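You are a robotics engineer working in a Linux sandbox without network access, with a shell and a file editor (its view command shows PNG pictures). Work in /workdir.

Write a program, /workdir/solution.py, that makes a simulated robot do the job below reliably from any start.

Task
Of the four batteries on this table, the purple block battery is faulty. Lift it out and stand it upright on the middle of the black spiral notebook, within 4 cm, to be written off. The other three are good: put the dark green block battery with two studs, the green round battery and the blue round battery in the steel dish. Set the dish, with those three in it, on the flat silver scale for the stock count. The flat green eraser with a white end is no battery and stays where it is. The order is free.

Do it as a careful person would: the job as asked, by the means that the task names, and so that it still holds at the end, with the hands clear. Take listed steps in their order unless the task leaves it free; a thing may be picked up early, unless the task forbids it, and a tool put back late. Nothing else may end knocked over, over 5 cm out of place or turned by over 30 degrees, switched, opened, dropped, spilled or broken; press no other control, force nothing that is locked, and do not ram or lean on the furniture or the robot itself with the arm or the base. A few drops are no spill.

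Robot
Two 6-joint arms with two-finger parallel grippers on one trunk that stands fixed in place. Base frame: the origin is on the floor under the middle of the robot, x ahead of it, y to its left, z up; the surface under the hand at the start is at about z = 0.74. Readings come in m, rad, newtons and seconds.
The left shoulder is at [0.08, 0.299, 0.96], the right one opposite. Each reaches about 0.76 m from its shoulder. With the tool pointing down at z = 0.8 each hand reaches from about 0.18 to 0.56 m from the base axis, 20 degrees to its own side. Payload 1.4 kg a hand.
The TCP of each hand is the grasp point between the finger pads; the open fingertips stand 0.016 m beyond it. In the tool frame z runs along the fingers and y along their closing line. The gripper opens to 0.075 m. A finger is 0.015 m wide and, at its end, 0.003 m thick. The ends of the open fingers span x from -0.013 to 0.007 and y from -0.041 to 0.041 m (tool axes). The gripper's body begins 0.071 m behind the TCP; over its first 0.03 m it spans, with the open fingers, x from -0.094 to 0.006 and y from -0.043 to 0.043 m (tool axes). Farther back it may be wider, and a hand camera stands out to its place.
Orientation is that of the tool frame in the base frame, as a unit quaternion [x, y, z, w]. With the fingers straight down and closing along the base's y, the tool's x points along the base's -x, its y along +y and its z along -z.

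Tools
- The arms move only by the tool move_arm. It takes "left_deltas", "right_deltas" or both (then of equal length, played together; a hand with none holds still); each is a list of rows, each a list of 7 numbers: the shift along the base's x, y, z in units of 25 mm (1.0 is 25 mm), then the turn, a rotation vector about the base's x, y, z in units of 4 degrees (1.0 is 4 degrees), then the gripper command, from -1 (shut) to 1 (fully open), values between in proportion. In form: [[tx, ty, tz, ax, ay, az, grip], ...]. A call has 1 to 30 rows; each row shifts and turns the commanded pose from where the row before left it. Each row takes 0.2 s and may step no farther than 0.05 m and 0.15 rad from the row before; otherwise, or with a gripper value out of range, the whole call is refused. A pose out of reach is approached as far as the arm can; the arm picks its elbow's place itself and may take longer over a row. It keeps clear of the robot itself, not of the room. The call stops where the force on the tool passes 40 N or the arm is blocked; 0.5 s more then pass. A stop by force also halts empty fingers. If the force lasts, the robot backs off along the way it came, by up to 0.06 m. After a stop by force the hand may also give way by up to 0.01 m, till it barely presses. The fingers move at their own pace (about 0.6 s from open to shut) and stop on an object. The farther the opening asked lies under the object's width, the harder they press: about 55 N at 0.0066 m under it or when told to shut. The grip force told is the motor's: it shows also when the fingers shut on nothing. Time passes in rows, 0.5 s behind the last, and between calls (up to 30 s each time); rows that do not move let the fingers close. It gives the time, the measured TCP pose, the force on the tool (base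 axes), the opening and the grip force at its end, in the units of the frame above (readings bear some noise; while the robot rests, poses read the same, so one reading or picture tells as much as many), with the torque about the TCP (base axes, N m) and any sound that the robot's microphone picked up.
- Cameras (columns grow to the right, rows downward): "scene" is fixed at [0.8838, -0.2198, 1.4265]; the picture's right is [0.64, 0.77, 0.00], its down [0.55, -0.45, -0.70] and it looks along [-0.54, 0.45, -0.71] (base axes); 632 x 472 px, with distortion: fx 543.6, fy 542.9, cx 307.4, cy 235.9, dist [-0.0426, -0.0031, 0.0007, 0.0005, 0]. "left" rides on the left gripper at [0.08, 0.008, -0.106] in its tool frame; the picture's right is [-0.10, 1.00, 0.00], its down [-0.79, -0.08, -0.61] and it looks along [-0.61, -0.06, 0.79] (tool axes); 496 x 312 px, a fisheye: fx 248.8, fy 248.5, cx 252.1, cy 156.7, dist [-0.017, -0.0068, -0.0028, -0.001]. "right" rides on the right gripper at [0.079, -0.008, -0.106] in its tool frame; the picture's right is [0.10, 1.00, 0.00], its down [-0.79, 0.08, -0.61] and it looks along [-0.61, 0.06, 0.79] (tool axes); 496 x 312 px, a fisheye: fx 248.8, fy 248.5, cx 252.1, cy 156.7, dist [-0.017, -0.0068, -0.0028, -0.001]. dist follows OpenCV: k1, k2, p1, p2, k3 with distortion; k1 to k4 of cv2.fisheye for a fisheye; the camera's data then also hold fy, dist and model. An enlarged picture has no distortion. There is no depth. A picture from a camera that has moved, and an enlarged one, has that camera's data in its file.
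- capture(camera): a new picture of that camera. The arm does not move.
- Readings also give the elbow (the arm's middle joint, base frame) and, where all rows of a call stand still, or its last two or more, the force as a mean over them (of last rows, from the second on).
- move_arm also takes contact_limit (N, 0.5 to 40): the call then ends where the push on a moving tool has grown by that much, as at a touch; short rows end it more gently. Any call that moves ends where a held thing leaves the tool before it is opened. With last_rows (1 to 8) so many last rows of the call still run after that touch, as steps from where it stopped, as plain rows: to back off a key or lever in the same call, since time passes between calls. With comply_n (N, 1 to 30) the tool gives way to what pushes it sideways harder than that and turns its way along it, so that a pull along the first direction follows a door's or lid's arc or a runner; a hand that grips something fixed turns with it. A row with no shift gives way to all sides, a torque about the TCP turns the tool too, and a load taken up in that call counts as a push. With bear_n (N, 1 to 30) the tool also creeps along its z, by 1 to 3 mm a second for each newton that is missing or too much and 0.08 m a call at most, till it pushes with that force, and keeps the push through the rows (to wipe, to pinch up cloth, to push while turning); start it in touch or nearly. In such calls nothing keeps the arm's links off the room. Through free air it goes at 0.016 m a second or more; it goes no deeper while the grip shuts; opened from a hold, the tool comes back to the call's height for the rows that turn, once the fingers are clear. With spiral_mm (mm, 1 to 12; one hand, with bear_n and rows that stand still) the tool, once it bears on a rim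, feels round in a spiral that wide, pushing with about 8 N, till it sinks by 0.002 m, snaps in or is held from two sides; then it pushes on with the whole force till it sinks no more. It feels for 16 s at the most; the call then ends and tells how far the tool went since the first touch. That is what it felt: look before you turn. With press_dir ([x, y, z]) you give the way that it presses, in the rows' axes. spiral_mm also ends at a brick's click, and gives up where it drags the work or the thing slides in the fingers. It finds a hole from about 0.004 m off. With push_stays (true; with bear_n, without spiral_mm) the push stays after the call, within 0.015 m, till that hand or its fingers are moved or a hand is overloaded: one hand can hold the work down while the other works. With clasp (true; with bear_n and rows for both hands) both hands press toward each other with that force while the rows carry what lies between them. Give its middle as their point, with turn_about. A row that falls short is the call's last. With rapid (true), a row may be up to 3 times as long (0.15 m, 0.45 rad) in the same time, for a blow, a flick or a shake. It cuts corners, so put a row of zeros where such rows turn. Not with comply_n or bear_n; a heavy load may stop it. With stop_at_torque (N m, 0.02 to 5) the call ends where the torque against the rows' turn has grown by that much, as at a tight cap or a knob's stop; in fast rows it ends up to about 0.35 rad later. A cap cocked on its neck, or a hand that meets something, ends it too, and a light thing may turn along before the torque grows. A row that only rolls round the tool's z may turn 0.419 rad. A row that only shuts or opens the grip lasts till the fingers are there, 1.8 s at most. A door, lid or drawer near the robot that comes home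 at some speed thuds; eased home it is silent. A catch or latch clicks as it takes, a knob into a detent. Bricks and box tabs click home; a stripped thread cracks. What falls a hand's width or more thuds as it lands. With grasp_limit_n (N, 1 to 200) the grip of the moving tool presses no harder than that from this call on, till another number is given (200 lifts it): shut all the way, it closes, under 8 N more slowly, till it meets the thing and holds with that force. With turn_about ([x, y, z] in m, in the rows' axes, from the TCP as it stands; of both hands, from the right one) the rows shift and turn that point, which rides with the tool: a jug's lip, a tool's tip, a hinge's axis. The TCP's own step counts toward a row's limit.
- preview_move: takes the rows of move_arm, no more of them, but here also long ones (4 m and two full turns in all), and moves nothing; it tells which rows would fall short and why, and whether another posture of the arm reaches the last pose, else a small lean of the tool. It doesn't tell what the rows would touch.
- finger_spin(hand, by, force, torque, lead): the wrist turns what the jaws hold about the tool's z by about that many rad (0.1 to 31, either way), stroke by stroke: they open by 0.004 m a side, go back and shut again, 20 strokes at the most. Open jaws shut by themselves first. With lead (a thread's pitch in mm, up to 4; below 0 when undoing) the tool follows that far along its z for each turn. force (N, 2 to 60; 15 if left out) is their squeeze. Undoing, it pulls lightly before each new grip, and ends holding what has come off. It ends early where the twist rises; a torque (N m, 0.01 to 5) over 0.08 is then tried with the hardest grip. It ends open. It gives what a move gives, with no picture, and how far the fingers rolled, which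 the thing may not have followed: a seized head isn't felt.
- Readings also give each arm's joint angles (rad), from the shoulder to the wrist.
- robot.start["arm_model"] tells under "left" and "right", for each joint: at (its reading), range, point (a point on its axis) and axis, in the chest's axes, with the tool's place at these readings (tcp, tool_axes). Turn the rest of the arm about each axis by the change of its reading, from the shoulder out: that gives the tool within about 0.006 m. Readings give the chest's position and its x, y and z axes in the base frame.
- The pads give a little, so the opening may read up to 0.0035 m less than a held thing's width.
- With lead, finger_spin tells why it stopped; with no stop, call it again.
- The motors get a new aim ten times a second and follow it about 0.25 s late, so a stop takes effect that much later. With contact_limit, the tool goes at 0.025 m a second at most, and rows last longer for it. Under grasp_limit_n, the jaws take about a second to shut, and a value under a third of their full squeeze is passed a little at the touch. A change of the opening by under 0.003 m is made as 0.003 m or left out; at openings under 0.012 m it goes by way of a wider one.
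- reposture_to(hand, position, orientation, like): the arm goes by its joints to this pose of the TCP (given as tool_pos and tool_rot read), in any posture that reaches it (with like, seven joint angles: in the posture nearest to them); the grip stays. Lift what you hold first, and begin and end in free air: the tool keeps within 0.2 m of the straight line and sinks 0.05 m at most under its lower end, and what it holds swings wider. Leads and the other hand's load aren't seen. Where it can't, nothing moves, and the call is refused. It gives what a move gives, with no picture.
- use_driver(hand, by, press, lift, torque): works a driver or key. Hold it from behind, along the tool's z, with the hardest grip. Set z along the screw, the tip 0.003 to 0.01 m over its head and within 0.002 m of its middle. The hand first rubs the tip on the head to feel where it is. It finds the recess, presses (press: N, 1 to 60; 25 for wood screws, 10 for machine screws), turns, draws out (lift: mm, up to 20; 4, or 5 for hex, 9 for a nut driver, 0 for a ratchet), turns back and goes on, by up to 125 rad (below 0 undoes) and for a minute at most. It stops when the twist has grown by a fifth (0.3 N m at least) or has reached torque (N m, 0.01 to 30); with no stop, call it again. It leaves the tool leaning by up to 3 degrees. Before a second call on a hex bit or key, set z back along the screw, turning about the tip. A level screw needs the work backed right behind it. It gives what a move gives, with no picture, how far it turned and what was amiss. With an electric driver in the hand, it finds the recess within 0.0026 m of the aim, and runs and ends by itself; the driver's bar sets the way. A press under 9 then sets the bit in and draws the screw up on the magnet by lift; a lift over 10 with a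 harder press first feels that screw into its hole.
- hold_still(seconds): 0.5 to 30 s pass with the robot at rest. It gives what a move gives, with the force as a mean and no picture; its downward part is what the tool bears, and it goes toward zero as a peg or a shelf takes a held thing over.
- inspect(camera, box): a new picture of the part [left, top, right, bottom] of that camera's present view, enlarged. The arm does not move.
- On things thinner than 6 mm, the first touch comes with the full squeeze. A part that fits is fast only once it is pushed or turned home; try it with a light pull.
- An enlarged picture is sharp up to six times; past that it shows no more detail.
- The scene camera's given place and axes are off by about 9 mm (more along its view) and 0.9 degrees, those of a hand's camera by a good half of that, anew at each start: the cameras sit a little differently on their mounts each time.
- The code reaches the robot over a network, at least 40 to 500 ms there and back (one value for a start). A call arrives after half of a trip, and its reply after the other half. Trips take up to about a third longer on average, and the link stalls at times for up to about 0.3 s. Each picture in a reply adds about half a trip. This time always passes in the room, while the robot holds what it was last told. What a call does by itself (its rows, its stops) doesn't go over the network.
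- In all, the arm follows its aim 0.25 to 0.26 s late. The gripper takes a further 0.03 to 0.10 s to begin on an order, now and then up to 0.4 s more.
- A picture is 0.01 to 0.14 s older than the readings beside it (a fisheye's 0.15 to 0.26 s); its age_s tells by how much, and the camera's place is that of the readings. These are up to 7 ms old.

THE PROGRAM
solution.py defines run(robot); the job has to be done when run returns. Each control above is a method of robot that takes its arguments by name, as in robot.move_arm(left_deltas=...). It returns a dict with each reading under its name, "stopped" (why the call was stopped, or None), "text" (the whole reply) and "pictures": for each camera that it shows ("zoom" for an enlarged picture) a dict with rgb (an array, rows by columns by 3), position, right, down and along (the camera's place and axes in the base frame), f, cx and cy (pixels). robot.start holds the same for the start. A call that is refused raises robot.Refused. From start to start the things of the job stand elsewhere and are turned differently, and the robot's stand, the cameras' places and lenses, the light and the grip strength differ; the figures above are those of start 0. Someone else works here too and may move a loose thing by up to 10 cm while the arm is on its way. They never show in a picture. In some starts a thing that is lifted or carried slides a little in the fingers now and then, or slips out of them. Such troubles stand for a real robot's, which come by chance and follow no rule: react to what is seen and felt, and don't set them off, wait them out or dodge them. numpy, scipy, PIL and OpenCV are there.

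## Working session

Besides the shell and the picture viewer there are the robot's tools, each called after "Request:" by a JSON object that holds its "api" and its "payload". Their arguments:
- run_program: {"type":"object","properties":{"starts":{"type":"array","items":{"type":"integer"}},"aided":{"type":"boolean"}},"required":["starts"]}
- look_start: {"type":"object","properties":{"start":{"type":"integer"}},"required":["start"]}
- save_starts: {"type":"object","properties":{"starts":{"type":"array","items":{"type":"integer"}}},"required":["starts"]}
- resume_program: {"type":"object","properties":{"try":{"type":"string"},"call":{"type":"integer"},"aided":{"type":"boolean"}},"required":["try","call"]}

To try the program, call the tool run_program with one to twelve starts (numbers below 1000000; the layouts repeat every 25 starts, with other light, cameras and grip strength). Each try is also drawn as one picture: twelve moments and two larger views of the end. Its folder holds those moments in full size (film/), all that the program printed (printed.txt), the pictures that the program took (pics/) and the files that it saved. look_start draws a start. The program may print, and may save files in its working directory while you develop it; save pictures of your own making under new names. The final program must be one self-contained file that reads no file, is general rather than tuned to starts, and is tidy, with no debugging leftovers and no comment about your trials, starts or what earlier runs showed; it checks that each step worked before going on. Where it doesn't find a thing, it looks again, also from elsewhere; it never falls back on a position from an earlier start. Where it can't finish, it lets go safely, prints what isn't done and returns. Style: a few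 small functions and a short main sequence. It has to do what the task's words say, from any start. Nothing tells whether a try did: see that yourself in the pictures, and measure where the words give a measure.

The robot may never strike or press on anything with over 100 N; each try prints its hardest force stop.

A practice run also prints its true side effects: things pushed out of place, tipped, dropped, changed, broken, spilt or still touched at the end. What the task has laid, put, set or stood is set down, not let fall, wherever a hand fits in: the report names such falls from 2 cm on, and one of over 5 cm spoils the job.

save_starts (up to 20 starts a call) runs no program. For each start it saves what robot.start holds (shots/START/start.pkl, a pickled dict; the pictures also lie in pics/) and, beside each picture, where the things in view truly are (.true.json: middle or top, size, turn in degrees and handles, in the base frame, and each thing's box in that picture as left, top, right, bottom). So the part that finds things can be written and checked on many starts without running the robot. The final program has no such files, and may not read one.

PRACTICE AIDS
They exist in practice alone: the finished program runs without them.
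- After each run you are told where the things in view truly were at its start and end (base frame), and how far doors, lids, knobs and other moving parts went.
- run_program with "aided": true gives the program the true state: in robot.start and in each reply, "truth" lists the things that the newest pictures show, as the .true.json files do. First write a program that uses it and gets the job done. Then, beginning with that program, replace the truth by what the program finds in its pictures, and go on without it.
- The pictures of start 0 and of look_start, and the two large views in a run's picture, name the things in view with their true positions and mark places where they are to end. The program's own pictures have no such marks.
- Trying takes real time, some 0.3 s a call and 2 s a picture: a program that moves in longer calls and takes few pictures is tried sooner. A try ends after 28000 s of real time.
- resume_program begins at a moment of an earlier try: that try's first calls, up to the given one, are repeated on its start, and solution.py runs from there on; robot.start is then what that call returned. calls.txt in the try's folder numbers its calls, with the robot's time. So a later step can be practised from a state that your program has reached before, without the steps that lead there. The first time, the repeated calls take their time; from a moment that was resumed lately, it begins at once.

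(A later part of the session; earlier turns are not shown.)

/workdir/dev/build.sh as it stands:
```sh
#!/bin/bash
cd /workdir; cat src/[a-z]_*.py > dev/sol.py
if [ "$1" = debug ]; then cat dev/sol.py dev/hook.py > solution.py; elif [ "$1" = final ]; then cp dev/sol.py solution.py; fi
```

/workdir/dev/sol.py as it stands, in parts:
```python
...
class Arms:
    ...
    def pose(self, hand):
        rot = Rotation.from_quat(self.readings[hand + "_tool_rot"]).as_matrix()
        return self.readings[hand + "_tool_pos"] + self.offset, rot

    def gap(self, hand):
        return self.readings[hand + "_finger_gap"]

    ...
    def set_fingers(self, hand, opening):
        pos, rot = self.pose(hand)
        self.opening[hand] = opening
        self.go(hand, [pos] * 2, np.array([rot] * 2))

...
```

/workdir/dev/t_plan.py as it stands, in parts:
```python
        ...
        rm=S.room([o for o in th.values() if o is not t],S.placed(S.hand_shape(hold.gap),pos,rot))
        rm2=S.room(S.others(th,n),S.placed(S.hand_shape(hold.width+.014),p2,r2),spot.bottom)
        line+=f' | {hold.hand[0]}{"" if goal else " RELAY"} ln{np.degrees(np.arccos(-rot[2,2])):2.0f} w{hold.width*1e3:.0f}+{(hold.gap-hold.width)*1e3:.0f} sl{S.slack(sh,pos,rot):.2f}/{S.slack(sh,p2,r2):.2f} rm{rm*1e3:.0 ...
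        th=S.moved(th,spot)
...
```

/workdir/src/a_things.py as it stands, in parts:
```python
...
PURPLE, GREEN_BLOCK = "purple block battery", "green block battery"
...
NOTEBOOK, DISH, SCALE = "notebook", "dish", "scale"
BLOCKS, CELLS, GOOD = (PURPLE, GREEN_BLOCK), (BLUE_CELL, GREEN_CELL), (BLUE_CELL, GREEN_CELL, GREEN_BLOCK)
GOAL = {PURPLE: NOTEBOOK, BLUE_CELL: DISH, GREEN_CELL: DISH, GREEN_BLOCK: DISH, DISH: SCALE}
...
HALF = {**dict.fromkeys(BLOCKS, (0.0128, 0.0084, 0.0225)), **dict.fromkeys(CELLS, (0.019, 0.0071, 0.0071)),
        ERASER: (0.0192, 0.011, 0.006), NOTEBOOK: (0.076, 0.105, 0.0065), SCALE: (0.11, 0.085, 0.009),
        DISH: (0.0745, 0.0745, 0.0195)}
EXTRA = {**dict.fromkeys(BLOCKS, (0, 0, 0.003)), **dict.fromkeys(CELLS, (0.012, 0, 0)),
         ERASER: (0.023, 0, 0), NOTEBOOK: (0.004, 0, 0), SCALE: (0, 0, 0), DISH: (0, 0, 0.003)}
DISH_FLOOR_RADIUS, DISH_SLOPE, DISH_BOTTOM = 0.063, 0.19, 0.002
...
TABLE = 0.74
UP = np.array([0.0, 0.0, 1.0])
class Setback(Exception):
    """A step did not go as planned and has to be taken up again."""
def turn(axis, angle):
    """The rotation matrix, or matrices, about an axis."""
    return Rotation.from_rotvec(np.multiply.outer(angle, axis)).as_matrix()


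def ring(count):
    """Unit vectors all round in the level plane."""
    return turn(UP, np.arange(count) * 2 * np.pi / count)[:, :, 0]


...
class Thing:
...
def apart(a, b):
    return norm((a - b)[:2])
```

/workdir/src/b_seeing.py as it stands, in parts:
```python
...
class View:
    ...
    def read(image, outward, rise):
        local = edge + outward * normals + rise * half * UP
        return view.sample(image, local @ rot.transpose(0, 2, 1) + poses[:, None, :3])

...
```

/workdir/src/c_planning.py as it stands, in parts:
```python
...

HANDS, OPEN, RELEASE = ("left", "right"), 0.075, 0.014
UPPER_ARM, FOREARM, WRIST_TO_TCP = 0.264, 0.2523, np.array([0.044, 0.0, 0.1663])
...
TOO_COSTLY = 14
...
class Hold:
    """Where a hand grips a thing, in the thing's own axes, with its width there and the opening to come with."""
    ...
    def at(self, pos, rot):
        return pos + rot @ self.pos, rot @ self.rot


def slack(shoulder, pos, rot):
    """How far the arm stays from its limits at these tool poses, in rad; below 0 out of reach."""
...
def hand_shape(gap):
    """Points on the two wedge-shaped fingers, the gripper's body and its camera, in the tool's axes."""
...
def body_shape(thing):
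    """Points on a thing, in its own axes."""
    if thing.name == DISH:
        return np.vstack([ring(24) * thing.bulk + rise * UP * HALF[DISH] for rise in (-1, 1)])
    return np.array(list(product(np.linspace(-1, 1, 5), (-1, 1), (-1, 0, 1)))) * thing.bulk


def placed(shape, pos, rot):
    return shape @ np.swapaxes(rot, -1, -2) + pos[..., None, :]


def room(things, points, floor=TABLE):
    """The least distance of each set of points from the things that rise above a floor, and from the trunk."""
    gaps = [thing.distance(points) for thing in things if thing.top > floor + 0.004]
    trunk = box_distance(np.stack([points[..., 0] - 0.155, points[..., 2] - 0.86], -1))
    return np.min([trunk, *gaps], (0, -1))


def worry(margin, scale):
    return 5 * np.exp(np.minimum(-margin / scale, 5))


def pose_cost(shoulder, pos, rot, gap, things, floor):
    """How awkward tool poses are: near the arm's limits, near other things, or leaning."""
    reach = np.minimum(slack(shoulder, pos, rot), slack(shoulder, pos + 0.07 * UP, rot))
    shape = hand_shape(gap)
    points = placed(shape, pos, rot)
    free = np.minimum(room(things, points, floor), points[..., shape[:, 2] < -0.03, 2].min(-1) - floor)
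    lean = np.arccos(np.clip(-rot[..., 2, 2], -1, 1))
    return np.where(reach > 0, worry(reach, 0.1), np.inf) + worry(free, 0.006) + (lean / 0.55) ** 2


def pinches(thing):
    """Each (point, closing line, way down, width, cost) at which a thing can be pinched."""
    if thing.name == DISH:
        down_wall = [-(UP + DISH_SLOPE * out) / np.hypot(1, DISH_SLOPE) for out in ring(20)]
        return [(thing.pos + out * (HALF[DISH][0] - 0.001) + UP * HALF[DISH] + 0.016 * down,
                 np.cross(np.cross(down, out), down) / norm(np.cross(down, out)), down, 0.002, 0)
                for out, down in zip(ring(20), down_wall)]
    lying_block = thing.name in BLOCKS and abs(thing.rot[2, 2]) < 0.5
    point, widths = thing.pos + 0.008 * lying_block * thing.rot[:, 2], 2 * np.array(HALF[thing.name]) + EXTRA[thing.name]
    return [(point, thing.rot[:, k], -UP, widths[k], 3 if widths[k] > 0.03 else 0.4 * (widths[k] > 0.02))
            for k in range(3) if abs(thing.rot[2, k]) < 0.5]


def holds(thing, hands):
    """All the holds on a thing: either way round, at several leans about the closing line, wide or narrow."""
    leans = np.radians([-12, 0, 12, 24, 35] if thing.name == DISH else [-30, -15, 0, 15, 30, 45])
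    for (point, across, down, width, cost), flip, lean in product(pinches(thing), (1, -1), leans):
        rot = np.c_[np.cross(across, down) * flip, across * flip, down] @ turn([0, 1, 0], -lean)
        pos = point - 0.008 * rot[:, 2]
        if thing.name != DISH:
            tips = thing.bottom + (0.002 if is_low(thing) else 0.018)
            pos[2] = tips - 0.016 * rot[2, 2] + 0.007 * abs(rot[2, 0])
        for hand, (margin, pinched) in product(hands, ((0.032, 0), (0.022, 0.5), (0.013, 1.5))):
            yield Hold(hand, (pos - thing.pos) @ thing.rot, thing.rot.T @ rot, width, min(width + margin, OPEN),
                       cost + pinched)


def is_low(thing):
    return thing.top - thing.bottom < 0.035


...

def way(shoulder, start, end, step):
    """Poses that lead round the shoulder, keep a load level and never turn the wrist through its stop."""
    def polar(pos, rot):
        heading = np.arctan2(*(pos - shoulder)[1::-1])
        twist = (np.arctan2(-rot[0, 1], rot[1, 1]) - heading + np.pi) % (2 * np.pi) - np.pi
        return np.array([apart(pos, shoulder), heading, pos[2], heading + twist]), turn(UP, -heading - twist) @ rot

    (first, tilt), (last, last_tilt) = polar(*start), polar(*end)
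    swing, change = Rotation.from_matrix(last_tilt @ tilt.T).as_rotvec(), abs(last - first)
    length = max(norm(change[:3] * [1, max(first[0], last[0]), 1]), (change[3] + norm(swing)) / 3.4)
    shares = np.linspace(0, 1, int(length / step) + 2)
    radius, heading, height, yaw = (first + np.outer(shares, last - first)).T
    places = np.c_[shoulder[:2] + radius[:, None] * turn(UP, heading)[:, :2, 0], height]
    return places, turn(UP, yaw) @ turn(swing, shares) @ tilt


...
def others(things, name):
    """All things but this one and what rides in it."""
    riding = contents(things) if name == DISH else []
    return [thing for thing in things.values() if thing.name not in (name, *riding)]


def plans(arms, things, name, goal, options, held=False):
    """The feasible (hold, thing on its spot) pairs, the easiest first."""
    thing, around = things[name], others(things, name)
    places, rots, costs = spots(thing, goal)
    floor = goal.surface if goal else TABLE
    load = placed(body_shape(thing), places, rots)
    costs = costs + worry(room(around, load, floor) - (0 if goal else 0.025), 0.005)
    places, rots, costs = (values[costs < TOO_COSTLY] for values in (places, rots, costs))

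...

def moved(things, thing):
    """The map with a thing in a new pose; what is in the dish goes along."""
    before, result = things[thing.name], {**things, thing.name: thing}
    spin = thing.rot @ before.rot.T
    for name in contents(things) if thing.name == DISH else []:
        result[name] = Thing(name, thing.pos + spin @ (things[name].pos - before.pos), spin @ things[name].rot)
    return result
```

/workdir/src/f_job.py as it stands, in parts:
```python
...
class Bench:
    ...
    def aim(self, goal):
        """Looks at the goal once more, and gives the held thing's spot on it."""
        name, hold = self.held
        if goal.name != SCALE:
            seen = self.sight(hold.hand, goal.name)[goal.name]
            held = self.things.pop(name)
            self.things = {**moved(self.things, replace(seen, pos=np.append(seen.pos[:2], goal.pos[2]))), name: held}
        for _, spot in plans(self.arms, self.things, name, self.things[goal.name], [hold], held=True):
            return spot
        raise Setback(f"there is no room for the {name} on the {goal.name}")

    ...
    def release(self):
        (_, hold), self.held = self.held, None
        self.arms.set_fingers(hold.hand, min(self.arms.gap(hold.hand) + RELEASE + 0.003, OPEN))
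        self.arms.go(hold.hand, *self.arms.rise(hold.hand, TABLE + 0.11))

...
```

```bash
cd /workdir; python3 - <<'E'
p='src/c_planning.py'; s=open(p).read()
a=s.index('def pose_cost'); b=s.index('def way(')
s=s[:a]+'''def pose_cost(shoulder, pos, rot, gap, things, floor):
    """How awkward tool poses are: near the arm's limits, near other things, or leaning."""
    reach = np.minimum(slack(shoulder, pos, rot), slack(shoulder, pos + 0.07 * UP, rot))
    shape, costs, ok = hand_shape(gap), np.full(len(pos), np.inf), reach > 0
    points = placed(shape, pos[ok], rot[ok])
    free = np.minimum(room(things, points, floor), points[:, shape[:, 2] < -0.03, 2].min(-1) - floor)
    lean = np.arccos(np.clip(-rot[ok, 2, 2], -1, 1))
    costs[ok] = worry(reach[ok], 0.08) + worry(free, 0.006) + (lean / 0.55) ** 3
    return costs


def is_low(thing):
    return thing.top - thing.bottom < 0.035


def release_gap(thing, width):
    return min(width + (0.009 if is_low(thing) else 0.018), OPEN)


def pinches(thing):
    """Each (point, closing line, way down, width, cost) at which a thing can be pinched."""
    if thing.name == DISH:
        cos, sin = np.array([1, DISH_SLOPE]) / np.hypot(1, DISH_SLOPE)
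        pinch = HALF[DISH] - np.array([0.001, 0.001, 0]) - 0.016 * np.array([sin, sin, cos])
        return [(thing.pos + (out + UP) * pinch, cos * out - sin * UP, -cos * UP - sin * out, 0.002, 0)
                for out in ring(20)]
    point = thing.pos + 0.008 * (thing.name in BLOCKS) * thing.rot[:, 2]
    widths = 2 * np.array(HALF[thing.name]) + EXTRA[thing.name]
    return [(point, thing.rot[:, k], -UP, widths[k], np.interp(widths[k], [0.017, 0.026, 0.05], [0, 0.5, 5]))
            for k in range(3) if abs(thing.rot[2, k]) < 0.5]


def holds(arms, things, name, hand):
    """A hand's holds on a thing: either way round, leaning about the closing line, opened as wide as there is room."""
    thing, around = things[name], [other for other in things.values() if other.name != name]
    leans = np.radians([-12, 0, 12, 24, 35] if name == DISH else [-30, -15, 0, 12, 24, 35, 45])
    now, facing_now = arms.pose(hand)
    for (point, across, down, width, cost), flip, lean in product(pinches(thing), (1, -1), leans):
        rot = np.c_[np.cross(across, down) * flip, across * flip, down] @ turn([0, 1, 0], -lean)
        pos = point - 0.008 * rot[:, 2]
        if name != DISH:
            pos[2] = thing.bottom + (0.002 if is_low(thing) else 0.018) - 0.016 * rot[2, 2] + 0.007 * abs(rot[2, 0])
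        if apart(thing.pos, now) < 0.12:
            cost += Rotation.from_matrix(rot @ facing_now.T).magnitude()
        gaps = np.minimum(width + np.array([0.032, 0.022, 0.013]), OPEN)
        costs = cost + np.array([0, 0.5, 1.5]) + [
            pose_cost(arms.shoulder(hand), pos[None], rot[None], gap, around, thing.bottom)[0] for gap in gaps]
        yield Hold(hand, (pos - thing.pos) @ thing.rot, thing.rot.T @ rot, width, gaps[costs.argmin()], costs.min())


def spots(thing, goal):
    """Places, turns and their costs for a thing on its goal, or on the bare table if the goal is None."""
    rots = turn(UP, np.arange(24) * np.pi / 12) @ (np.eye(3) if thing.name == PURPLE and goal else thing.rot)
    if goal is None:
        floors, rots = list(product(np.linspace(0.26, 0.56, 7), np.linspace(-0.4, 0.4, 17), [TABLE])), rots[::2]
    elif goal.name == DISH:
        floors = goal.middle + np.vstack([0 * UP, 0.012 * ring(6), 0.022 * ring(16), 0.032 * ring(16)])
    else:
        floors = goal.middle + np.vstack([0 * UP, 0.01 * ring(8)])
    places = np.repeat(floors + UP * (abs(rots[0, 2]) @ HALF[thing.name]), len(rots), 0)
    rots, away = np.tile(rots, (len(floors), 1, 1)), (places - (goal.middle if goal else thing.pos)) * [1, 1, 0]
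    if goal and thing.name in CELLS:  # beside the middle, which leaves room for the other one
        return places, rots, 3 * np.maximum(1 - abs((away * rots[:, :, 1]).sum(1)) / 0.021, 0)
    return places, rots, norm(away, axis=1) * (3 if goal is None else 0 if goal.name == DISH else 150)


'''+s[b:]
a=s.index('def plans('); b=s.index('def moved(')
s=s[:a]+'''def plans(arms, things, name, goal, options):
    """The feasible (hold, thing on its spot) pairs, the easiest first."""
    thing, around, floor = things[name], others(things, name), goal.surface if goal else TABLE
    places, rots, costs = spots(thing, goal)
    costs += worry(room(around, placed(body_shape(thing), places, rots), floor) - (0 if goal else 0.025), 0.005)
    places, rots, costs = (values[costs < TOO_COSTLY] for values in (places, rots, costs))
    ranked, best = [], TOO_COSTLY
    for hold in sorted(options, key=lambda hold: hold.cost):
        if hold.cost > best or not len(costs):
            break
        totals = hold.cost + costs + pose_cost(arms.shoulder(hold.hand), *hold.at(places, rots),
                                               release_gap(thing, hold.width), around, floor)
        ranked += [(totals[k], hold, k) for k in np.flatnonzero(totals < TOO_COSTLY)]
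        best = min(best, totals.min() + 0.5)
    for total, hold, k in sorted(ranked, key=lambda entry: entry[0]):
        shoulder = arms.shoulder(hold.hand)
        path = way(shoulder, hold.at(thing.pos, thing.rot), hold.at(places[k], rots[k]), 0.04)
        if slack(shoulder, np.maximum(path[0], [-1, -1, TABLE + 0.09]), path[1]).min() > 0:
            yield hold, Thing(name, places[k], rots[k], total)


def choose(arms, things, name, hands=HANDS):
    """(hold, spot, goal) for a thing: straight to its goal, else to a place on the table from where that works."""
    def all_holds(things, hands):
        return [hold for hand in hands for hold in holds(arms, things, name, hand)]

    goal = things[GOAL[name]]
    for hold, spot in plans(arms, things, name, goal, all_holds(things, hands)):
        return hold, spot, goal
    for hold, spot in islice(plans(arms, things, name, None, all_holds(things, hands)), 0, 400, 10):
        later = moved(things, spot)
        if next(plans(arms, later, name, goal, all_holds(later, HANDS)), None):
            return hold, spot, None
    raise Setback(f"there is no safe way to take the {name} to the {goal.name}")


'''+s[b:]
s=s.replace('HANDS, OPEN, RELEASE = ("left", "right"), 0.075, 0.014','HANDS, OPEN = ("left", "right"), 0.075')
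open(p,'w').write(s)
p='src/f_job.py'; s=open(p).read()
s=s.replace("[hold], held=True)","[replace(hold, cost=0)])")
s=s.replace('''        (_, hold), self.held = self.held, None
        self.arms.set_fingers(hold.hand, min(self.arms.gap(hold.hand) + RELEASE + 0.003, OPEN))''','''        (name, hold), self.held = self.held, None
        self.arms.set_fingers(hold.hand, release_gap(self.things[name], max(self.arms.gap(hold.hand), hold.width)))''')
open(p,'w').write(s)
p='dev/t_plan.py'; s=open(p).read()
s=s.replace("hold.width+.014","S.release_gap(t,hold.width)").replace("np.arccos(-rot[2,2])","np.arccos(min(1,-rot[2,2]))").replace("{time.time()-t0:.1f}s","c{spot.match:.1f} {time.time()-t0:.0f}s")
open(p,'w').write(s)
E
bash dev/build.sh debug; cd dev; python3 t_plan.py 0 25
```

```text
 0 | l ln12 w17+32 sl1.01/0.58 rm28/173 c0.2 0s | l ln24 w14+22 sl0.68/0.56 rm12/17 c2.5 0s | l ln24 w14+32 sl0.62/0.41 rm25/17 c1.5 0s | l ln15 w26+32 sl0.73/0.15 rm70/8 c6.2 0s | l ln11 w2+32 sl0.72/0.69 rm23/249 c0.2 1s
 1 | l ln 0 w17+32 sl0.54/0.58 rm48/202 c0.1 0s | l ln35 w14+32 sl0.48/0.31 rm16/9 c4.5 0s | l ln35 w14+32 sl0.82/0.25 rm36/12 c4.2 0s | l ln35 w17+32 sl0.71/0.30 rm21/14 c7.9 0s | r ln11 w2+32 sl0.37/0.60 rm17/307 c0.4 1s
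 2 | l ln12 w17+32 sl0.70/1.01 rm22/170 c0.2 0s | r ln12 w14+32 sl0.52/0.40 rm36/17 c0.7 0s | r ln24 w14+32 sl0.97/0.39 rm47/15 c1.5 0s | r ln24 w17+32 sl0.74/0.32 rm48/9 c4.7 0s | r ln11 w2+32 sl0.87/0.95 rm21/225 c0.2 1s
 3 | r ln15 w17+32 sl0.69/0.17 rm10/117 c1.8 0s | r ln12 w14+32 sl0.66/0.70 rm27/17 c1.8 0s | r ln12 w14+32 sl0.52/0.46 rm47/16 c0.6 0s | r ln12 w26+32 sl0.33/0.49 rm79/8 c5.1 0s | r ln11 w2+32 sl0.54/0.85 rm21/256 c0.3 1s
 4 | l ln12 w17+32 sl0.92/0.46 rm35/133 c0.2 0s | r ln24 w14+32 sl0.12/0.32 rm3/14 c6.5 0s | r ln24 w14+32 sl0.96/0.33 rm47/13 c2.1 0s | r ln35 w17+32 sl0.19/0.40 rm11/7 c7.4 0s | r ln11 w2+32 sl0.53/0.71 rm11/261 c0.9 1s
 5 | l ln 0 w26+32 sl0.53/0.45 rm22/146 c0.9 0s | l ln 0 w14+32 sl0.83/0.61 rm26/12 c1.1 0s | l ln12 w14+32 sl0.81/0.35 rm13/16 c1.1 0s | l ln 0 w17+32 sl0.73/0.41 rm51/4 c4.6 0s | l ln11 w2+32 sl0.50/0.49 rm21/250 c0.3 1s
 6 | l ln 0 w17+32 sl0.58/0.60 rm28/168 c0.1 0s | l ln24 w50+25 sl0.99/0.38 rm14/7 c8.1 0s | l ln35 w14+32 sl0.41/0.38 rm60/11 c6.1 0s | l ln35 w17+32 sl0.56/0.45 rm37/13 c3.6 0s | l ln16 w2+32 sl0.46/0.23 rm20/189 c1.1 1s
 7 | l ln 0 w17+32 sl0.50/0.64 rm21/179 c0.6 0s | l ln12 w14+32 sl1.01/0.59 rm34/17 c0.5 0s | l ln12 w14+32 sl0.37/0.33 rm53/16 c1.8 0s | l ln15 w26+32 sl0.47/0.20 rm46/6 c5.2 0s | r ln16 w2+32 sl0.51/0.96 rm14/209 c0.8 1s
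 8 | l ln15 w17+32 sl0.66/0.60 rm50/135 c0.6 0s | l ln15 w14+32 sl0.54/0.28 rm14/3 c5.0 0s | l ln24 w14+32 sl0.60/0.57 rm63/10 c3.0 0s | l ln15 w17+32 sl0.80/0.18 rm38/10 c2.4 0s | l ln11 w2+32 sl0.56/0.60 rm25/180 c0.2 1s
 9 | l ln12 w26+32 sl0.29/0.88 rm30/111 c1.3 0s | r ln12 w14+32 sl0.29/0.39 rm39/17 c1.8 0s | r ln24 w14+32 sl0.68/0.50 rm14/16 c2.0 0s | r ln24 w17+32 sl0.48/0.39 rm20/11 c3.9 0s | r ln11 w2+32 sl0.90/0.71 rm19/262 c0.3 1s
10 | l ln 0 w17+32 sl0.62/0.80 rm25/136 c0.9 0s | r ln 0 w14+32 sl0.47/0.34 rm21/9 c2.0 0s | r ln24 w14+32 sl0.79/0.36 rm40/15 c1.7 0s | r ln24 w17+32 sl0.38/0.51 rm51/9 c3.9 0s | r ln11 w2+32 sl0.72/0.92 rm22/252 c0.2 1s
11 | l ln 0 w17+32 sl0.27/0.48 rm15/142 c1.3 0s | r ln 0 w14+32 sl0.49/0.79 rm23/11 c1.5 0s | r ln12 w14+32 sl0.83/0.67 rm43/15 c0.6 0s | r ln 0 w26+32 sl0.28/0.67 rm15/8 c4.9 0s | r ln11 w2+32 sl0.64/0.92 rm22/201 c0.2 1s
12 | l ln 0 w17+32 sl0.74/0.63 rm39/147 c1.0 0s | r RELAY ln12 w14+32 sl0.56/0.57 rm30/48 c0.6 0s | l ln45 w14+32 sl0.58/0.19 rm10/8 c10.4 0s | l ln45 w17+32 sl0.96/0.26 rm50/5 c8.7 0s | l RELAY ln16 w2+32 sl0.07/0.54 rm13/44 c3.9 2s
13 | l ln15 w17+32 sl0.51/0.68 rm32/109 c0.5 0s | l ln12 w14+32 sl0.80/1.03 rm22/17 c0.6 0s | l ln12 w14+32 sl0.41/0.97 rm23/16 c1.2 0s | l ln12 w26+32 sl0.48/0.87 rm53/9 c3.5 0s | l ln11 w2+32 sl0.88/0.79 rm21/183 c0.2 1s
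14 | l ln15 w17+32 sl0.62/0.22 rm46/146 c1.4 0s | l ln24 w14+32 sl0.93/0.31 rm24/14 c1.9 0s | l ln24 w14+32 sl0.98/0.31 rm33/12 c2.2 0s | r ln35 w17+32 sl0.61/0.37 rm68/11 c4.7 0s | r ln16 w2+32 sl0.62/0.97 rm20/232 c0.5 1s
15 | l ln 0 w17+32 sl0.78/0.80 rm22/155 c0.1 0s | l ln24 w14+32 sl0.17/0.45 rm5/17 c4.3 0s | r ln24 w14+32 sl0.87/0.26 rm50/16 c2.9 0s | r ln15 w17+32 sl0.61/0.16 rm45/9 c4.2 0s | r ln11 w2+32 sl0.61/0.86 rm20/207 c0.3 1s
16 | l ln 0 w17+32 sl0.63/0.66 rm20/84 c0.2 0s | r ln12 w14+13 sl0.22/1.04 rm7/17 c5.2 1s | l ln15 w14+32 sl0.62/0.22 rm22/3 c5.4 0s | r ln 0 w17+32 sl0.46/0.80 rm19/4 c5.8 0s | r ln11 w2+32 sl0.54/0.76 rm24/119 c0.2 1s
17 | l ln12 w17+32 sl0.51/0.97 rm27/154 c0.2 0s | r ln15 w14+32 sl0.40/0.11 rm22/3 c6.4 0s | r ln24 w14+32 sl0.92/0.30 rm30/8 c3.0 0s | r ln35 w26+32 sl0.40/0.47 rm38/13 c6.1 0s | r ln11 w2+32 sl0.54/0.86 rm26/213 c0.2 1s
18 | l ln 0 w17+32 sl0.75/0.66 rm26/211 c0.6 0s | l ln24 w14+32 sl0.89/0.36 rm13/15 c2.2 0s | l ln24 w14+32 sl1.01/0.36 rm46/14 c1.7 0s | r ln24 w26+32 sl0.52/0.24 rm18/9 c5.7 0s | r ln11 w2+32 sl0.59/0.89 rm19/183 c0.3 1s
19 | l ln 0 w17+32 sl0.79/0.68 rm16/147 c1.2 0s | l ln24 w14+32 sl1.00/0.22 rm6/12 c5.3 0s | r ln24 w14+32 sl0.93/0.28 rm28/13 c2.3 0s | l ln24 w17+32 sl1.14/0.30 rm18/4 c5.6 0s | r ln11 w2+22 sl0.64/0.79 rm12/163 c1.3 1s
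20 | l ln 0 w17+32 sl0.84/0.62 rm21/91 c0.5 0s | l ln24 w14+32 sl0.75/0.49 rm14/17 c1.9 0s | l ln24 w14+32 sl0.65/0.46 rm68/15 c1.4 0s | l ln24 w17+32 sl1.04/0.27 rm36/4 c5.7 0s | r ln11 w2+32 sl0.46/0.76 rm18/254 c0.4 1s
21 | l ln 0 w17+32 sl0.53/0.78 rm35/167 c0.1 0s | r ln12 w14+32 sl0.33/0.43 rm27/17 c1.7 0s | r ln24 w14+32 sl0.36/0.54 rm40/16 c1.5 0s | r ln24 w17+32 sl0.50/0.44 rm52/10 c4.0 0s | r ln11 w2+32 sl0.90/0.85 rm19/213 c0.3 1s
22 | l ln35 w26+32 sl0.35/0.88 rm16/169 c3.8 0s | r ln12 w14+32 sl0.69/0.67 rm11/17 c2.0 0s | r ln12 w14+32 sl0.43/0.34 rm66/15 c2.4 0s | r ln24 w17+32 sl0.45/0.84 rm69/8 c3.7 0s | r ln11 w2+32 sl0.97/0.90 rm21/260 c0.2 1s
23 | l ln 0 w26+32 sl0.90/0.41 rm40/118 c1.0 0s | r ln24 w14+32 sl0.48/0.43 rm10/17 c3.3 0s | r ln24 w14+32 sl0.68/0.37 rm42/16 c3.8 0s | l ln35 w17+32 sl0.89/0.35 rm73/11 c5.6 0s | r ln11 w2+32 sl0.69/0.88 rm17/251 c0.4 1s
24 | l ln 0 w17+32 sl0.62/0.47 rm60/182 c0.0 0s | r ln24 w14+32 sl0.41/0.25 rm15/13 c3.5 0s | r ln35 w50+25 sl0.41/0.25 rm56/9 c10.0 0s | r ln24 w17+32 sl0.55/0.32 rm30/10 c2.9 0s | r ln11 w2+32 sl0.33/0.89 rm13/259 c0.7 1s
```

Request:
{"api": "run_program", "payload": {"starts": [0], "aided": true}}

```text
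start 0: the program ran to its end; ended at 827 s after 369 calls; force stops 0; side effects: none; picture: runs/005_start0/film.png
truly, at the start (base frame, m): purple nine volt battery middle [0.462, 0.253, 0.764], turned -7.0 degrees; notebook middle [0.5, 0.481, 0.746], turned 11.0 degrees; green nine volt battery middle [0.293, 0.202, 0.764], turned 11.0 degrees; steel parts dish middle [0.585, 0.214, 0.761], turned 91.0 degrees; aa battery middle [0.39, 0.315, 0.747], turned -119.0 degrees; aa battery middle [0.383, 0.12, 0.747], turned 127.0 degrees; bench scale pan top [0.548, 0.038, 0.758], turned -90.0 degrees; eraser middle [0.35, 0.018, 0.746], turned -90.0 degrees; bench scale tare button middle [0.444, -0.017, 0.759], slid to -0.0 (shut 0.0, open 0.002); bench scale middle [0.53, 0.038, 0.749], turned -90.0 degrees
truly, at the end (base frame, m): purple nine volt battery middle [0.502, 0.479, 0.777], turned 15.0 degrees; notebook middle [0.5, 0.481, 0.746], turned 11.0 degrees; green nine volt battery middle [0.611, 0.227, 0.778], turned 72.0 degrees; steel parts dish middle [0.639, 0.215, 0.761], turned 92.0 degrees; aa battery middle [0.39, 0.315, 0.747], turned -119.0 degrees; aa battery middle [0.383, 0.12, 0.747], turned 127.0 degrees; bench scale pan top [0.548, 0.038, 0.758], turned -90.0 degrees
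truly, parts that move: bench scale tare button slides from 0 (shut) to 2 (open) mm: -0 at the start, -0 to -0 on the way, -0 at the end; far swivel chair seat turns from 0 (shut) to 360 (open) degrees: 0 at the start, 0 to 0 on the way, 0 at the end
[0.6214 0.2299 0.7548] yaw 6 m 0.63
      green round battery [0.3883 0.3161 0.736 ] yaw 60 m 0.59
  #354 l n=18 d=[-254.1  392.4  -40.3] g=-0.09 -> t=783.6 [0.0393, 0.5609, 0.9446] F[-0.3, -0.8, 0.5] gap 0.0345  
  #355 r n=18 d=[257.  386.9  37.5] g=1.00 -> t=787.9 [0.2961, -0.1708, 0.9801] F[-3.3, -2.5, -2.3] gap 0.0750  
  #356 capture {'camera': 'right'}
  seen by right
  #357 r n=18 d=[-256.8 -388.4  -40.1] g=1.00 -> t=792.5 [0.0434, -0.5571, 0.9365] F[-0.5, -3.9, 0.6] gap 0.0750  
  #358 l n=13 d=[ 278.9 -181.    35.5] g=-0.09 -> t=795.7 [0.3184, 0.3776, 0.9751] F[-1.7, -0.7, -1.7] gap 0.0345  
  #359 capture {'camera': 'left'}
  seen by left
      green round battery [0.386  0.3008 0.7399] yaw 62 m 0.72
      eraser [0.3506 0.0002 0.7401] yaw 90 m 0.65
      green block battery [0.6326 0.2107 0.7492] yaw 70 m 0.60 LYING z=[ 0.9 -0.3  0. ]
  #360 l n=13 d=[-279.1  181.6  -35.1] g=-0.09 -> t=799.4 [0.0404, 0.5626, 0.9435] F[0.5, 2.2, 0.5] gap 0.0345  
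  #361 r n=12 d=[274.6 177.1  43.3] g=1.00 -> t=802.5 [0.3118, -0.3817, 0.9818] F[-6.2, 1.7, -2.6] gap 0.0750  
  #362 capture {'camera': 'right'}
  seen by right
  #363 r n=12 d=[-272.5 -177.5  -41.8] g=1.00 -> t=805.7 [0.0415, -0.5599, 0.9357] F[0.9, -5.1, 2.7] gap 0.0750  
  #364 l n=22 d=[ 165.3 -489.3   36.9] g=-0.09 -> t=810.7 [0.206, 0.0734, 0.9768] F[-0.6, 2.7, -0.8] gap 0.0345  
  #365 capture {'camera': 'left'}
  seen by left
      green block battery [0.6366 0.2399 0.7513] yaw 22 m 0.74 LYING z=[0.9 0.4 0. ]
      eraser [0.357  0.0256 0.7273] yaw 89 m 0.72
  #366 l n=22 d=[-166.7  485.8  -36.8] g=-0.09 -> t=816.2 [0.0393, 0.5577, 0.9448] F[-0.1, 3.4, 2.5] gap 0.0345  
  #367 r n=22 d=[164.8 486.8  44.4] g=1.00 -> t=821.2 [0.2092, -0.0712, 0.9803] F[0.3, 1.6, -1.6] gap 0.0750  
  #368 capture {'camera': 'right'}
  seen by right
      eraser [0.3727 0.0802 0.7328] yaw 89 m 0.57
  #369 r n=22 d=[-169.9 -488.   -40.3] g=1.00 -> t=826.6 [0.0347, -0.5613, 0.9432] F[-0.6, -4.5, 0.5] gap 0.0750  
SURVEY offset [ 0.0013 -0.0049  0.0024]
      eraser [0.3487 0.0257 0.7455] yaw 89 m 0.81
      green block battery [0.609  0.2159 0.7654] yaw 73 m 1.00
      green round battery [0.3898 0.3071 0.747 ] yaw 60 m 0.86
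      purple block battery [0.5044 0.4741 0.7745] yaw 17 m 0.93
      notebook [0.5076 0.4741 0.7457] yaw -169 m 0.38
      scale [0.5271 0.0338 0.747 ] yaw -0 m 0.77
      dish [0.6373 0.2086 0.7609] yaw 0 m 0.67
Not done: blue round battery, green round battery, dish
real time 942 s, cpu 54 s
```

```bash
cd /workdir/runs/005_start0; head -c 14000 printed.txt; ls pics | head -80
```

```text
  #1 l n=15 d=[-227.   269.6  -69.4] g=1.00 -> t=3.6 [0.0423, 0.5594, 0.9415] F[0.9, -1.3, 1.2] gap 0.0750  
  #2 r n=30 d=[-231.2 -601.3  -34.1] g=1.00 -> t=10.3 [0.0386, -0.5601, 0.9404] F[0.2, -5.1, 1.0] gap 0.0750  
  #3 capture {'camera': 'scene'}
  #4 inspect {'camera': 'scene', 'box': [219, 164, 336, 251]}
  #5 inspect {'camera': 'scene', 'box': [298, 171, 417, 260]}
  #6 inspect {'camera': 'scene', 'box': [148, 228, 281, 328]}
  #7 inspect {'camera': 'scene', 'box': [208, 211, 337, 307]}
  #8 inspect {'camera': 'scene', 'box': [299, 200, 425, 295]}
  seen by scene
      green round battery [0.3896 0.3069 0.7469] yaw 60 m 0.87
      eraser [0.3486 0.0258 0.7453] yaw 89 m 0.81
      purple block battery [0.4626 0.2485 0.7623] yaw -16 m 0.80
      green block battery [0.2941 0.1991 0.7624] yaw 0 m 0.78
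  #9 l n=18 d=[ 254.8 -388.7   38.5] g=1.00 -> t=17.5 [0.2908, 0.1695, 0.9803] F[-2.8, 2.4, -3.3] gap 0.0750  
  #10 capture {'camera': 'left'}
  seen by left
      green block battery [0.2906 0.2051 0.7525] yaw -170 m 0.65
      green round battery [0.385  0.3199 0.7348] yaw 59 m 0.64
  #11 l n=18 d=[-251.5  389.7  -40.3] g=1.00 -> t=22.3 [0.0422, 0.5599, 0.9413] F[0.8, -1.5, 0.7] gap 0.0750  
  #12 r n=18 d=[258.1 389.2  39.8] g=1.00 -> t=26.5 [0.2958, -0.1695, 0.9774] F[-2.6, -1.7, -3.3] gap 0.0750  
  #13 capture {'camera': 'right'}
  seen by right
      eraser [0.2913 0.238  0.751 ] yaw 87 m 0.62
  #14 r n=18 d=[-256.5 -389.7  -37.4] g=1.00 -> t=31.1 [0.0403, -0.5603, 0.9415] F[-0.1, -6.4, 1.9] gap 0.0750  
  #15 l n=12 d=[ 275.8 -180.1   39. ] g=1.00 -> t=34.2 [0.3137, 0.3801, 0.9759] F[-4.9, -1.3, -3.1] gap 0.0750  
  #16 capture {'camera': 'left'}
  seen by left
      green round battery [0.3849 0.3043 0.7377] yaw 63 m 0.70
      green block battery [0.2904 0.1895 0.7519] yaw 16 m 0.65
      purple block battery [0.4626 0.2449 0.7512] yaw -18 m 0.64
      eraser [0.3483 0.0054 0.7386] yaw 90 m 0.57
  #17 l n=13 d=[-274.4  179.1  -35.9] g=1.00 -> t=37.9 [0.0464, 0.5617, 0.9438] F[1.4, 2.7, 2.3] gap 0.0750  
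  #18 r n=12 d=[277.7 179.9  38.2] g=1.00 -> t=40.9 [0.3127, -0.3808, 0.9834] F[-5.4, 0.9, -3.0] gap 0.0750  
  #19 capture {'camera': 'right'}
  seen by right
  #20 r n=12 d=[-273.4 -178.4  -43.4] g=1.00 -> t=44.1 [0.0433, -0.5581, 0.9374] F[-0.2, -6.4, 1.8] gap 0.0750  
  #21 l n=22 d=[ 159.8 -488.9   36.6] g=1.00 -> t=49.1 [0.2006, 0.0731, 0.9781] F[-0.3, 2.2, -0.8] gap 0.0750  
  #22 capture {'camera': 'left'}
  seen by left
      eraser [0.3535 0.03   0.728 ] yaw 91 m 0.72
  #23 l n=22 d=[-161.3  486.1  -38.1] g=1.00 -> t=54.5 [0.0456, 0.5589, 0.9378] F[1.5, -0.7, 2.4] gap 0.0750  
  #24 r n=22 d=[162.4 485.3  41.5] g=1.00 -> t=59.6 [0.21, -0.0716, 0.9768] F[-3.1, -3.2, -3.2] gap 0.0750  
  #25 capture {'camera': 'right'}
  seen by right
      purple block battery [0.4952 0.349  0.7565] yaw 149 m 0.76
      eraser [0.3711 0.0828 0.7311] yaw 89 m 0.73
      green block battery [0.3054 0.2807 0.7459] yaw 62 m 0.59 LYING z=[0.5 0.9 0. ]
  #26 r n=22 d=[-170.7 -487.6  -36.8] g=1.00 -> t=65.1 [0.036, -0.5624, 0.9423] F[0.5, -5.3, 0.4] gap 0.0750  
SURVEY offset [0. 0. 0.]
      purple block battery [0.4626 0.2485 0.7623] yaw -16 m 0.80
      eraser [0.3486 0.0258 0.7453] yaw 89 m 0.81
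      green block battery [0.2941 0.1991 0.7624] yaw 0 m 0.78
      green round battery [0.3896 0.3069 0.7469] yaw 60 m 0.87
      notebook [0.5078 0.4742 0.7458] yaw 11 m 0.39
      scale [0.5268 0.0339 0.747 ] yaw -0 m 0.78
      dish [0.5833 0.2085 0.7603] yaw 0 m 0.67
PLAN purple block battery left pos [0.461  0.249  0.7749] z [ 0.2  -0.06 -0.98] y [0.28 0.96 0.  ] gap 0.049 -> [0.5062 0.4738 0.7874] y [-0.26  0.97  0.  ] notebook 0.1s
  #27 l n=21 d=[ 415.4 -309.7  -37.6] g=1.00 -> t=70.0 [0.4582, 0.2475, 0.9031] F[-1.5, 0.1, 0.4] gap 0.0750  
  #28 capture {'camera': 'left'}
  seen by left
      purple block battery [0.4645 0.2511 0.7495] yaw -11 m 0.82
      eraser [0.3468 0.0119 0.7413] yaw 91 m 0.66
      blue round battery [0.3802 0.109  0.7299] yaw 125 m 0.59
LINE UP purple block battery [0.4626 0.2485 0.7623] yaw -11 m 0.82 offset [-0.0019 -0.0026  0.0127] mount [ 0.001   0.0012 -0.0044]
PLAN purple block battery left pos [0.461  0.2488 0.7749] z [ 0.2  -0.04 -0.98] y [0.18 0.98 0.  ] gap 0.049 -> [0.5062 0.4738 0.7874] y [-0.26  0.97  0.  ] notebook 0.1s
  #29 l n=2 d=[4.7 3.9 0. ] g=0.30 -> t=71.3 [0.4621, 0.2489, 0.9038] F[-1.6, -0.5, -0.4] gap 0.0490  
  #30 l n=26 d=[   0.     0.  -102.8] g=0.30 6-> t=77.2 [0.466, 0.2493, 0.8047] F[0.2, -0.8, 2.2] gap 0.0490  
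  #31 capture {'camera': 'left'}
  #32 inspect {'camera': 'left', 'box': [156, 31, 343, 148]}
CLOSE purple block battery [0.4626 0.2485 0.7623] yaw -8 m 0.97 offset [-0.0052 -0.0051  0.0092]
  #33 l n=2 d=[0.1 4.5 0. ] g=0.30 -> t=78.5 [0.4639, 0.2541, 0.8021] F[-5.9, -1.2, 1.6] gap 0.0490  
  #34 l n=1 d=[ 2.2 -0.3  2.6] g=0.30 -> t=79.3 [0.4646, 0.2547, 0.8035] F[-6.3, 0.3, 0.5] gap 0.0490  
  #35 l n=10 d=[  0.    0.  -37.9] g=0.30 6-> t=81.9 [0.468, 0.2538, 0.7686] F[0.4, -0.5, 2.4] gap 0.0490  
  #36 l n=2 d=[0. 0. 0.] g=-1.00 -> t=83.1 [0.4678, 0.2541, 0.7681] F[-1.3, -0.7, 2.6] gap 0.0160  
  #37 l n=18 d=[ 43.5 224.8  38.7] g=-1.00 -> t=87.4 [0.5068, 0.4805, 0.8052] F[-12.1, -4.5, 1.5] gap 0.0160  
  #38 l n=1 d=[ 4.5 -1.6  1.6] g=-1.00 -> t=88.1 [0.5117, 0.4799, 0.8063] F[-9.6, -3.7, -0.4] gap 0.0160  
  #39 capture {'camera': 'left'}
  seen by left
      purple block battery [0.5348 0.4801 0.7797] yaw 39 m 0.70
AIM notebook [0.4982 0.4748 0.7458] yaw -169 m 0.45 was [0.5078 0.4742 0.7458] -> purple block battery [0.4982 0.4748 0.7748] yaw 15 m 0.08
  #40 l n=4 d=[-10.   -0.5   0.5] g=-1.00 -> t=90.0 [0.4993, 0.4766, 0.7936] F[9.2, 2.7, -2.2] gap 0.0160  
  #41 l n=1 d=[ 2.4  2.8 13.2] g=-1.00 -> t=90.8 [0.5031, 0.4788, 0.8067] F[0.5, 0.1, -1.6] gap 0.0160  
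  #42 l n=16 d=[  0.    0.  -63.5] g=-1.00 6-> t=92.9 [0.5069, 0.4799, 0.7976] F[-1.4, -0.6, 0.2] gap 0.0160 stopped in row 7 (left hand): the force on the tool changed by as much as was asked; the commanded pose now lies on the row's line, as far along as the tool got 
  #43 l n=14 d=[  0.    0.  -54.4] g=-1.00 8-> t=95.2 [0.5083, 0.481, 0.7826] F[4.4, 1.2, 1.1] gap 0.0160 stopped in row 8 (left hand): the force on the tool changed by as much as was asked; the commanded pose now lies on the row's line, as far along as the tool got 
  #44 l n=10 d=[  0.    0.  -39.4] g=-1.00 8-> t=96.8 [0.5063, 0.4798, 0.785] F[-3.1, -1.6, 0.5] gap 0.0160 stopped in row 5 (left hand): the force on the tool changed by as much as was asked; the commanded pose now lies on the row's line, as far along as the tool got 
  #45 l n=2 d=[0. 0. 0.] g=-0.07 -> t=98.0 [0.5063, 0.4804, 0.7847] F[-1.4, -1.3, 1.4] gap 0.0350  
  #46 l n=4 d=[ 0.   0.  56.1] g=-0.07 -> t=99.4 [0.5015, 0.4786, 0.8285] F[-0.6, -0.1, -1.3] gap 0.0350  
  #47 l n=19 d=[-462.2   80.6  111.5] g=-0.07 -> t=103.8 [0.0433, 0.5648, 0.9471] F[0.1, 2.7, 0.8] gap 0.0350  
  #48 capture {'camera': 'scene'}
  #49 inspect {'camera': 'scene', 'box': [219, 164, 336, 251]}
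  #50 inspect {'camera': 'scene', 'box': [298, 171, 417, 260]}
  #51 inspect {'camera': 'scene', 'box': [147, 228, 281, 328]}
  #52 inspect {'camera': 'scene', 'box': [208, 211, 337, 307]}
  #53 inspect {'camera': 'scene', 'box': [411, 156, 526, 242]}
  seen by scene
      purple block battery [0.5046 0.4738 0.7746] yaw 17 m 0.93
      green round battery [0.3898 0.3071 0.7469] yaw 60 m 0.86
      eraser [0.3486 0.0259 0.7453] yaw 89 m 0.81
      green block battery [0.2942 0.1991 0.7624] yaw 0 m 0.78
  #54 l n=18 d=[ 253.5 -394.2   32.9] g=-0.07 -> t=110.8 [0.295, 0.1654, 0.9837] F[-1.4, 1.5, 0.0] gap 0.0350  
  #55 capture {'camera': 'left'}
  seen by left
      purple block battery [0.4983 0.4882 0.7652] yaw 20 m 0.87
      green round battery [0.3824 0.316  0.7361] yaw 60 m 0.75
      green block battery [0.2872 0.1997 0.7515] yaw 11 m 0.71
      eraser [0.3434 0.0149 0.7353] yaw 92 m 0.62
  #56 l n=18 d=[-255.7  393.8  -43.7] g=-0.07 -> t=115.5 [0.0388, 0.5629, 0.9439] F[-0.4, 2.2, 1.7] gap 0.0350  
  #57 r n=18 d=[261.3 390.1  37.2] g=1.00 -> t=119.7 [0.294, -0.1729, 0.9773] F[-2.7, -1.4, -3.5] gap 0.0750  
  #58 capture {'camera': 'right'}
  seen by right
      eraser [0.2919 0.2581 0.7497] yaw 80 m 0.64
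      green block battery [0.2883 0.2388 0.7574] yaw 99 m 0.59
      purple block battery [0.5473 0.6994 0.7447] yaw 148 m 0.57 LYING z=[0.5 0.8 0. ]
  #59 r n=18 d=[-254.7 -386.3  -37.3] g=1.00 -> t=124.4 [0.0432, -0.5554, 0.9432] F[0.4, -1.8, 1.2] gap 0.0750  
  #60 l n=13 d=[ 279.3 -182.8   36.6] g=-0.07 -> t=127.6 [0.3171, 0.3773, 0.9742] F[-2.2, -0.7, -0.7] gap 0.0350  
  #61 capture {'camera': 'left'}
  seen by left
      green round battery [0.3826 0.2987 0.7411] yaw 62 m 0.77
      green block battery [0.2863 0.1814 0.7533] yaw 14 m 0.64
      eraser [ 0.3451 -0.006   0.7399] yaw 90 m 0.64
  #62 l n=13 d=[-277.8  181.9  -34.2] g=-0.07 -> t=131.2 [0.0449, 0.5585, 0.9418] F[0.7, 5.6, 1.1] gap 0.0350  
  #63 r n=12 d=[275.1 175.1  36.8] g=1.00 -> t=134.2 [0.3179, -0.3798, 0.977] F[-3.5, 0.2, -1.0] gap 0.0750  
  #64 capture {'camera': 'right'}
  seen by right
  #65 r n=12 d=[-278.6 -179.4  -37. ] g=1.00 -> t=137.4 [0.0414, -0.5595, 0.9405] F[-1.0, -1.1, 0.0] gap 0.0750  
  #66 l n=22 d=[ 160.8 -485.1   39. ] g=-0.07 -> t=142.4 [0.2008, 0.0776, 0.9821] F[-3.1, 6.3, -4.3] gap 0.0350  
  #67 capture {'camera': 'left'}
  seen by left
      eraser [0.3514 0.0255 0.7287] yaw 89 m 0.75
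  #68 l n=22 d=[-161.5  481.6  -42.1] g=-0.07 -> t=147.9 [0.0407, 0.555, 0.9419] F[0.6, 2.0, 0.6] gap 0.0350  
  #69 r n=22 d=[164.8 486.2  39.7] g=1.00 -> t=152.9 [0.2028, -0.0774, 0.9808] F[0.7, -0.3, -1.1] gap 0.0750  
  #70 capture {'camera': 'right'}
  seen by right
      eraser [0.3675 0.0852 0.7335] yaw 89 m 0.72
      green block battery [0.2955 0.2793 0.7541] yaw -14 m 0.58
  #71 r n=22 d=[-163.5 -481.8  -40.8] g=1.00 -> t=158.4 [0.0396, -0.5593, 0.9423] F[0.1, -4.7, 0.8] gap 0.0750  
SURVEY offset [-0.0052 -0.0051  0.0092]
      eraser [0.3486 0.0259 0.7453] yaw 89 m 0.81
      green block battery [0.2942 0.1991 0.7624] yaw 0 m 0.78
      green round battery [0.3898 0.3071 0.7469] yaw 60 m 0.86
      purple block battery [0.5046 0.4738 0.7746] yaw 17 m 0.93
      notebook [0.5076 0.4742 0.7457] yaw 11 m 0.39
      scale [0.5268 0.0341 0.7467] yaw -0 m 0.77
      dish [0.6375 0.2086 0.7609] yaw 0 m 0.67
PLAN green round battery left pos [0.3881 0.3042 0.7593] z [ 0.2   0.35 -0.91] y [-0.86  0.5   0.  ] gap 0.046 -> [0.6187 0.2242 0.7629] y [0. 1. 0.] dish 0.1s
  #72 l n=17 d=[ 352.4 -245.8  -51. ] g=1.00 -> t=163.1 [0.3935, 0.3106, 0.8913] F[-5.6, 1.5, -1.8] gap 0.0750  
  #73 capture {'camera': 'left'}
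  seen by left
      purple block battery [0.5054 0.4914 0.7657] yaw 18 m 0.83
      green round battery [0.3842 0.3131 0.7406] yaw 61 m 0.69
LINE UP green round battery [0.3898 0.3071 0.7469] yaw 61 m 0.69 offset [ 0.0005 -0.0111  0.0156] mount [ 0.0008  0.0014 -0.0047]
PLAN green round battery left pos [0.3882 0.3042 0.7593] z [ 0.2   0.35 -0.91] y [-0.87  0.49  0.  ] gap 0.046 -> [0.6188 0.2233 0.7629] y [-0.27  0.96  0.  ] dish 0.1s
  #74 l n=1 d=[-5.8  4.7  0. ] g=0.23 -> t=164.2 [0.3917, 0.3141, 0.8914] F[2.7, -1.4, 0.1] gap 0.0460  
  #75 l n=1 d=[-4.   1.2 -0.1] g=0.23 -> t=165.0 [0.3866, 0.3157, 0.888] F[3.3, -0.5, -0.5] gap 0.0460  
  #76 l n=16 d=[  0.    0.  -63.8] g=0.23 6-> t=168.8 [0.387, 0.3156, 0.8291] F[-0.2, 0.1, 1.9] gap 0.0460  
  #77 l n=15 d=[  0.    0.  -59.8] g=0.23 6-> t=172.4 [0.387, 0.3162, 0.7692] F[-0.2, -2.2, 2.1] gap 0.0460  
  #78 capture {'camera': 'left'}
  #79 inspect {'camera': 'left', 'box': [145, 37, 347, 165]}
Setback: the green round battery is not between the fingers
  #80 l n=19 d=[-347.7  243.   170.8] g=0.23 -> t=177.1 [0.0405, 0.5577, 0.9337] F[1.0, -2.3, -2.8] gap 0.0460  
  #81 capture {'camera': 'scene'}
  #82 inspect {'camera': 'scene', 'box': [219, 164, 336, 252]}
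  #83 inspect {'camera': 'scene', 'box': [298, 171, 417, 260]}
  #84 inspect {'camera': 'scene', 'box': [148, 228, 281, 328]}
  #85 inspect {'camera': 'scene', 'box': [208, 211, 337, 307]}
  #86 inspect {'camera': 'scene', 'box': [411, 156, 526, 242]}
  seen by scene
      purple block battery [0.5045 0.4739 0.7747] yaw 16 m 0.92
      green round battery [0.3898 0.307  0.747 ] yaw 60 m 0.86
      eraser [0.3486 0.0257 0.7454] yaw 89 m 0.81
      green block battery [0.2941 0.1991 0.7623] yaw -0 m 0.78
  #87 l n=18 d=[ 256.3 -387.1   46.3] g=0.23 -> t=184.0 [0.2916, 0.1703, 0.9819] F[-1.0, 1.9, 0.4] gap 0.0460  
  #88 capture {'camera': 'left'}
  seen by left
      purple block battery [0.5088 0.4862 0.7671] yaw 21 m 0.89
      green round battery [0.3911 0.3101 0.7376] yaw 60 m 0.78
      green block battery [0.2951 0.1922 0.7523] yaw 12 m 0.76
      eraser [0.3525 0.0046 0.7349] yaw 91 m 0.67
  #89 l n=18 d=[-252.3  388.9  -41.9] g=0.23 -> t=188.7 [0.0416, 0.5611, 0.945] F[0.1, 1.5, 2.0] gap 0.0460  
  #90 r n=18 d=[257.5 387.6  37.7] g=1.00 -> t=193.0 [0.2951, -0.1701, 0.9805] F[0.6, 0.3, 0.0] gap 0.0750  
  #91 capture {'camera': 'right'}
  seen by right
      green block battery [0.3001 0.2538 0.7484] yaw 74 m 0.60 LYING z=[0.3 1.  0. ]
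  #92 r n=18 d=[-255.8 -389.1  -40.5] g=1.00 -> t=197.7 [0.0395, -0.5598, 0.9401] F[-0.3, -4.4, 0.0] gap 0.0750  
  #93 l n=13 d=[ 276.5 -180.9   35.5] g=0.23 -> t=200.9 [0.3172, 0.3809, 0.9756] F[-3.5, -1.8, -2.6] gap 0.0460  
  #94 capture {'camera': 'left'}
  seen by left
      purple block battery [0.5051 0.4694 0.7688] yaw 27 m 0.76
      green round battery [0.3891 0.2915 0.7416] yaw 61 m 0.73
      green block battery [0.2915 0.1724 0.7546] yaw 14 m 0.70
      eraser [ 0.3522 -0.0188  0.7406] yaw 90 m 0.60
  #95 l n=13 d=[-277.9  178.3  -35.6] g=0.23 -> t=204.6 [0.0406, 0.5586, 0.9414] F[1.1, -3.2, -0.9] gap 0.0460  
  #96 r n=12 d=[278.6 179.7  40. ] g=1.00 -> t=207.6 [0.3172, -0.3812, 0.9805] F[-0.9, 0.3, -1.8] gap 0.0750  
  #97 capture {'camera': 'r000_left.json
000_left.png
000_right.json
000_right.png
000_scene.json
000_scene.png
004_scene.json
004_scene.png
005_zoom.json
005_zoom.png
006_zoom.json
006_zoom.png
007_zoom.json
007_zoom.png
008_zoom.json
008_zoom.png
009_zoom.json
009_zoom.png
012_left.json
012_left.png
016_right.json
016_right.png
020_left.json
020_left.png
024_right.json
024_right.png
028_left.json
028_left.png
033_right.json
033_right.png
037_left.json
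037_left.png
042_left.json
042_left.png
043_zoom.json
043_zoom.png
052_left.json
052_left.png
063_scene.json
063_scene.png
064_zoom.json
064_zoom.png
065_zoom.json
065_zoom.png
066_zoom.json
066_zoom.png
067_zoom.json
067_zoom.png
068_zoom.json
068_zoom.png
071_left.json
071_left.png
075_right.json
075_right.png
079_left.json
079_left.png
082_right.json
082_right.png
086_left.json
086_left.png
090_right.json
090_right.png
094_left.json
094_left.png
100_left.json
100_left.png
101_zoom.json
101_zoom.png
103_scene.json
103_scene.png
104_zoom.json
104_zoom.png
105_zoom.json
105_zoom.png
106_zoom.json
106_zoom.png
107_zoom.json
107_zoom.png
108_zoom.json
108_zoom.png
```

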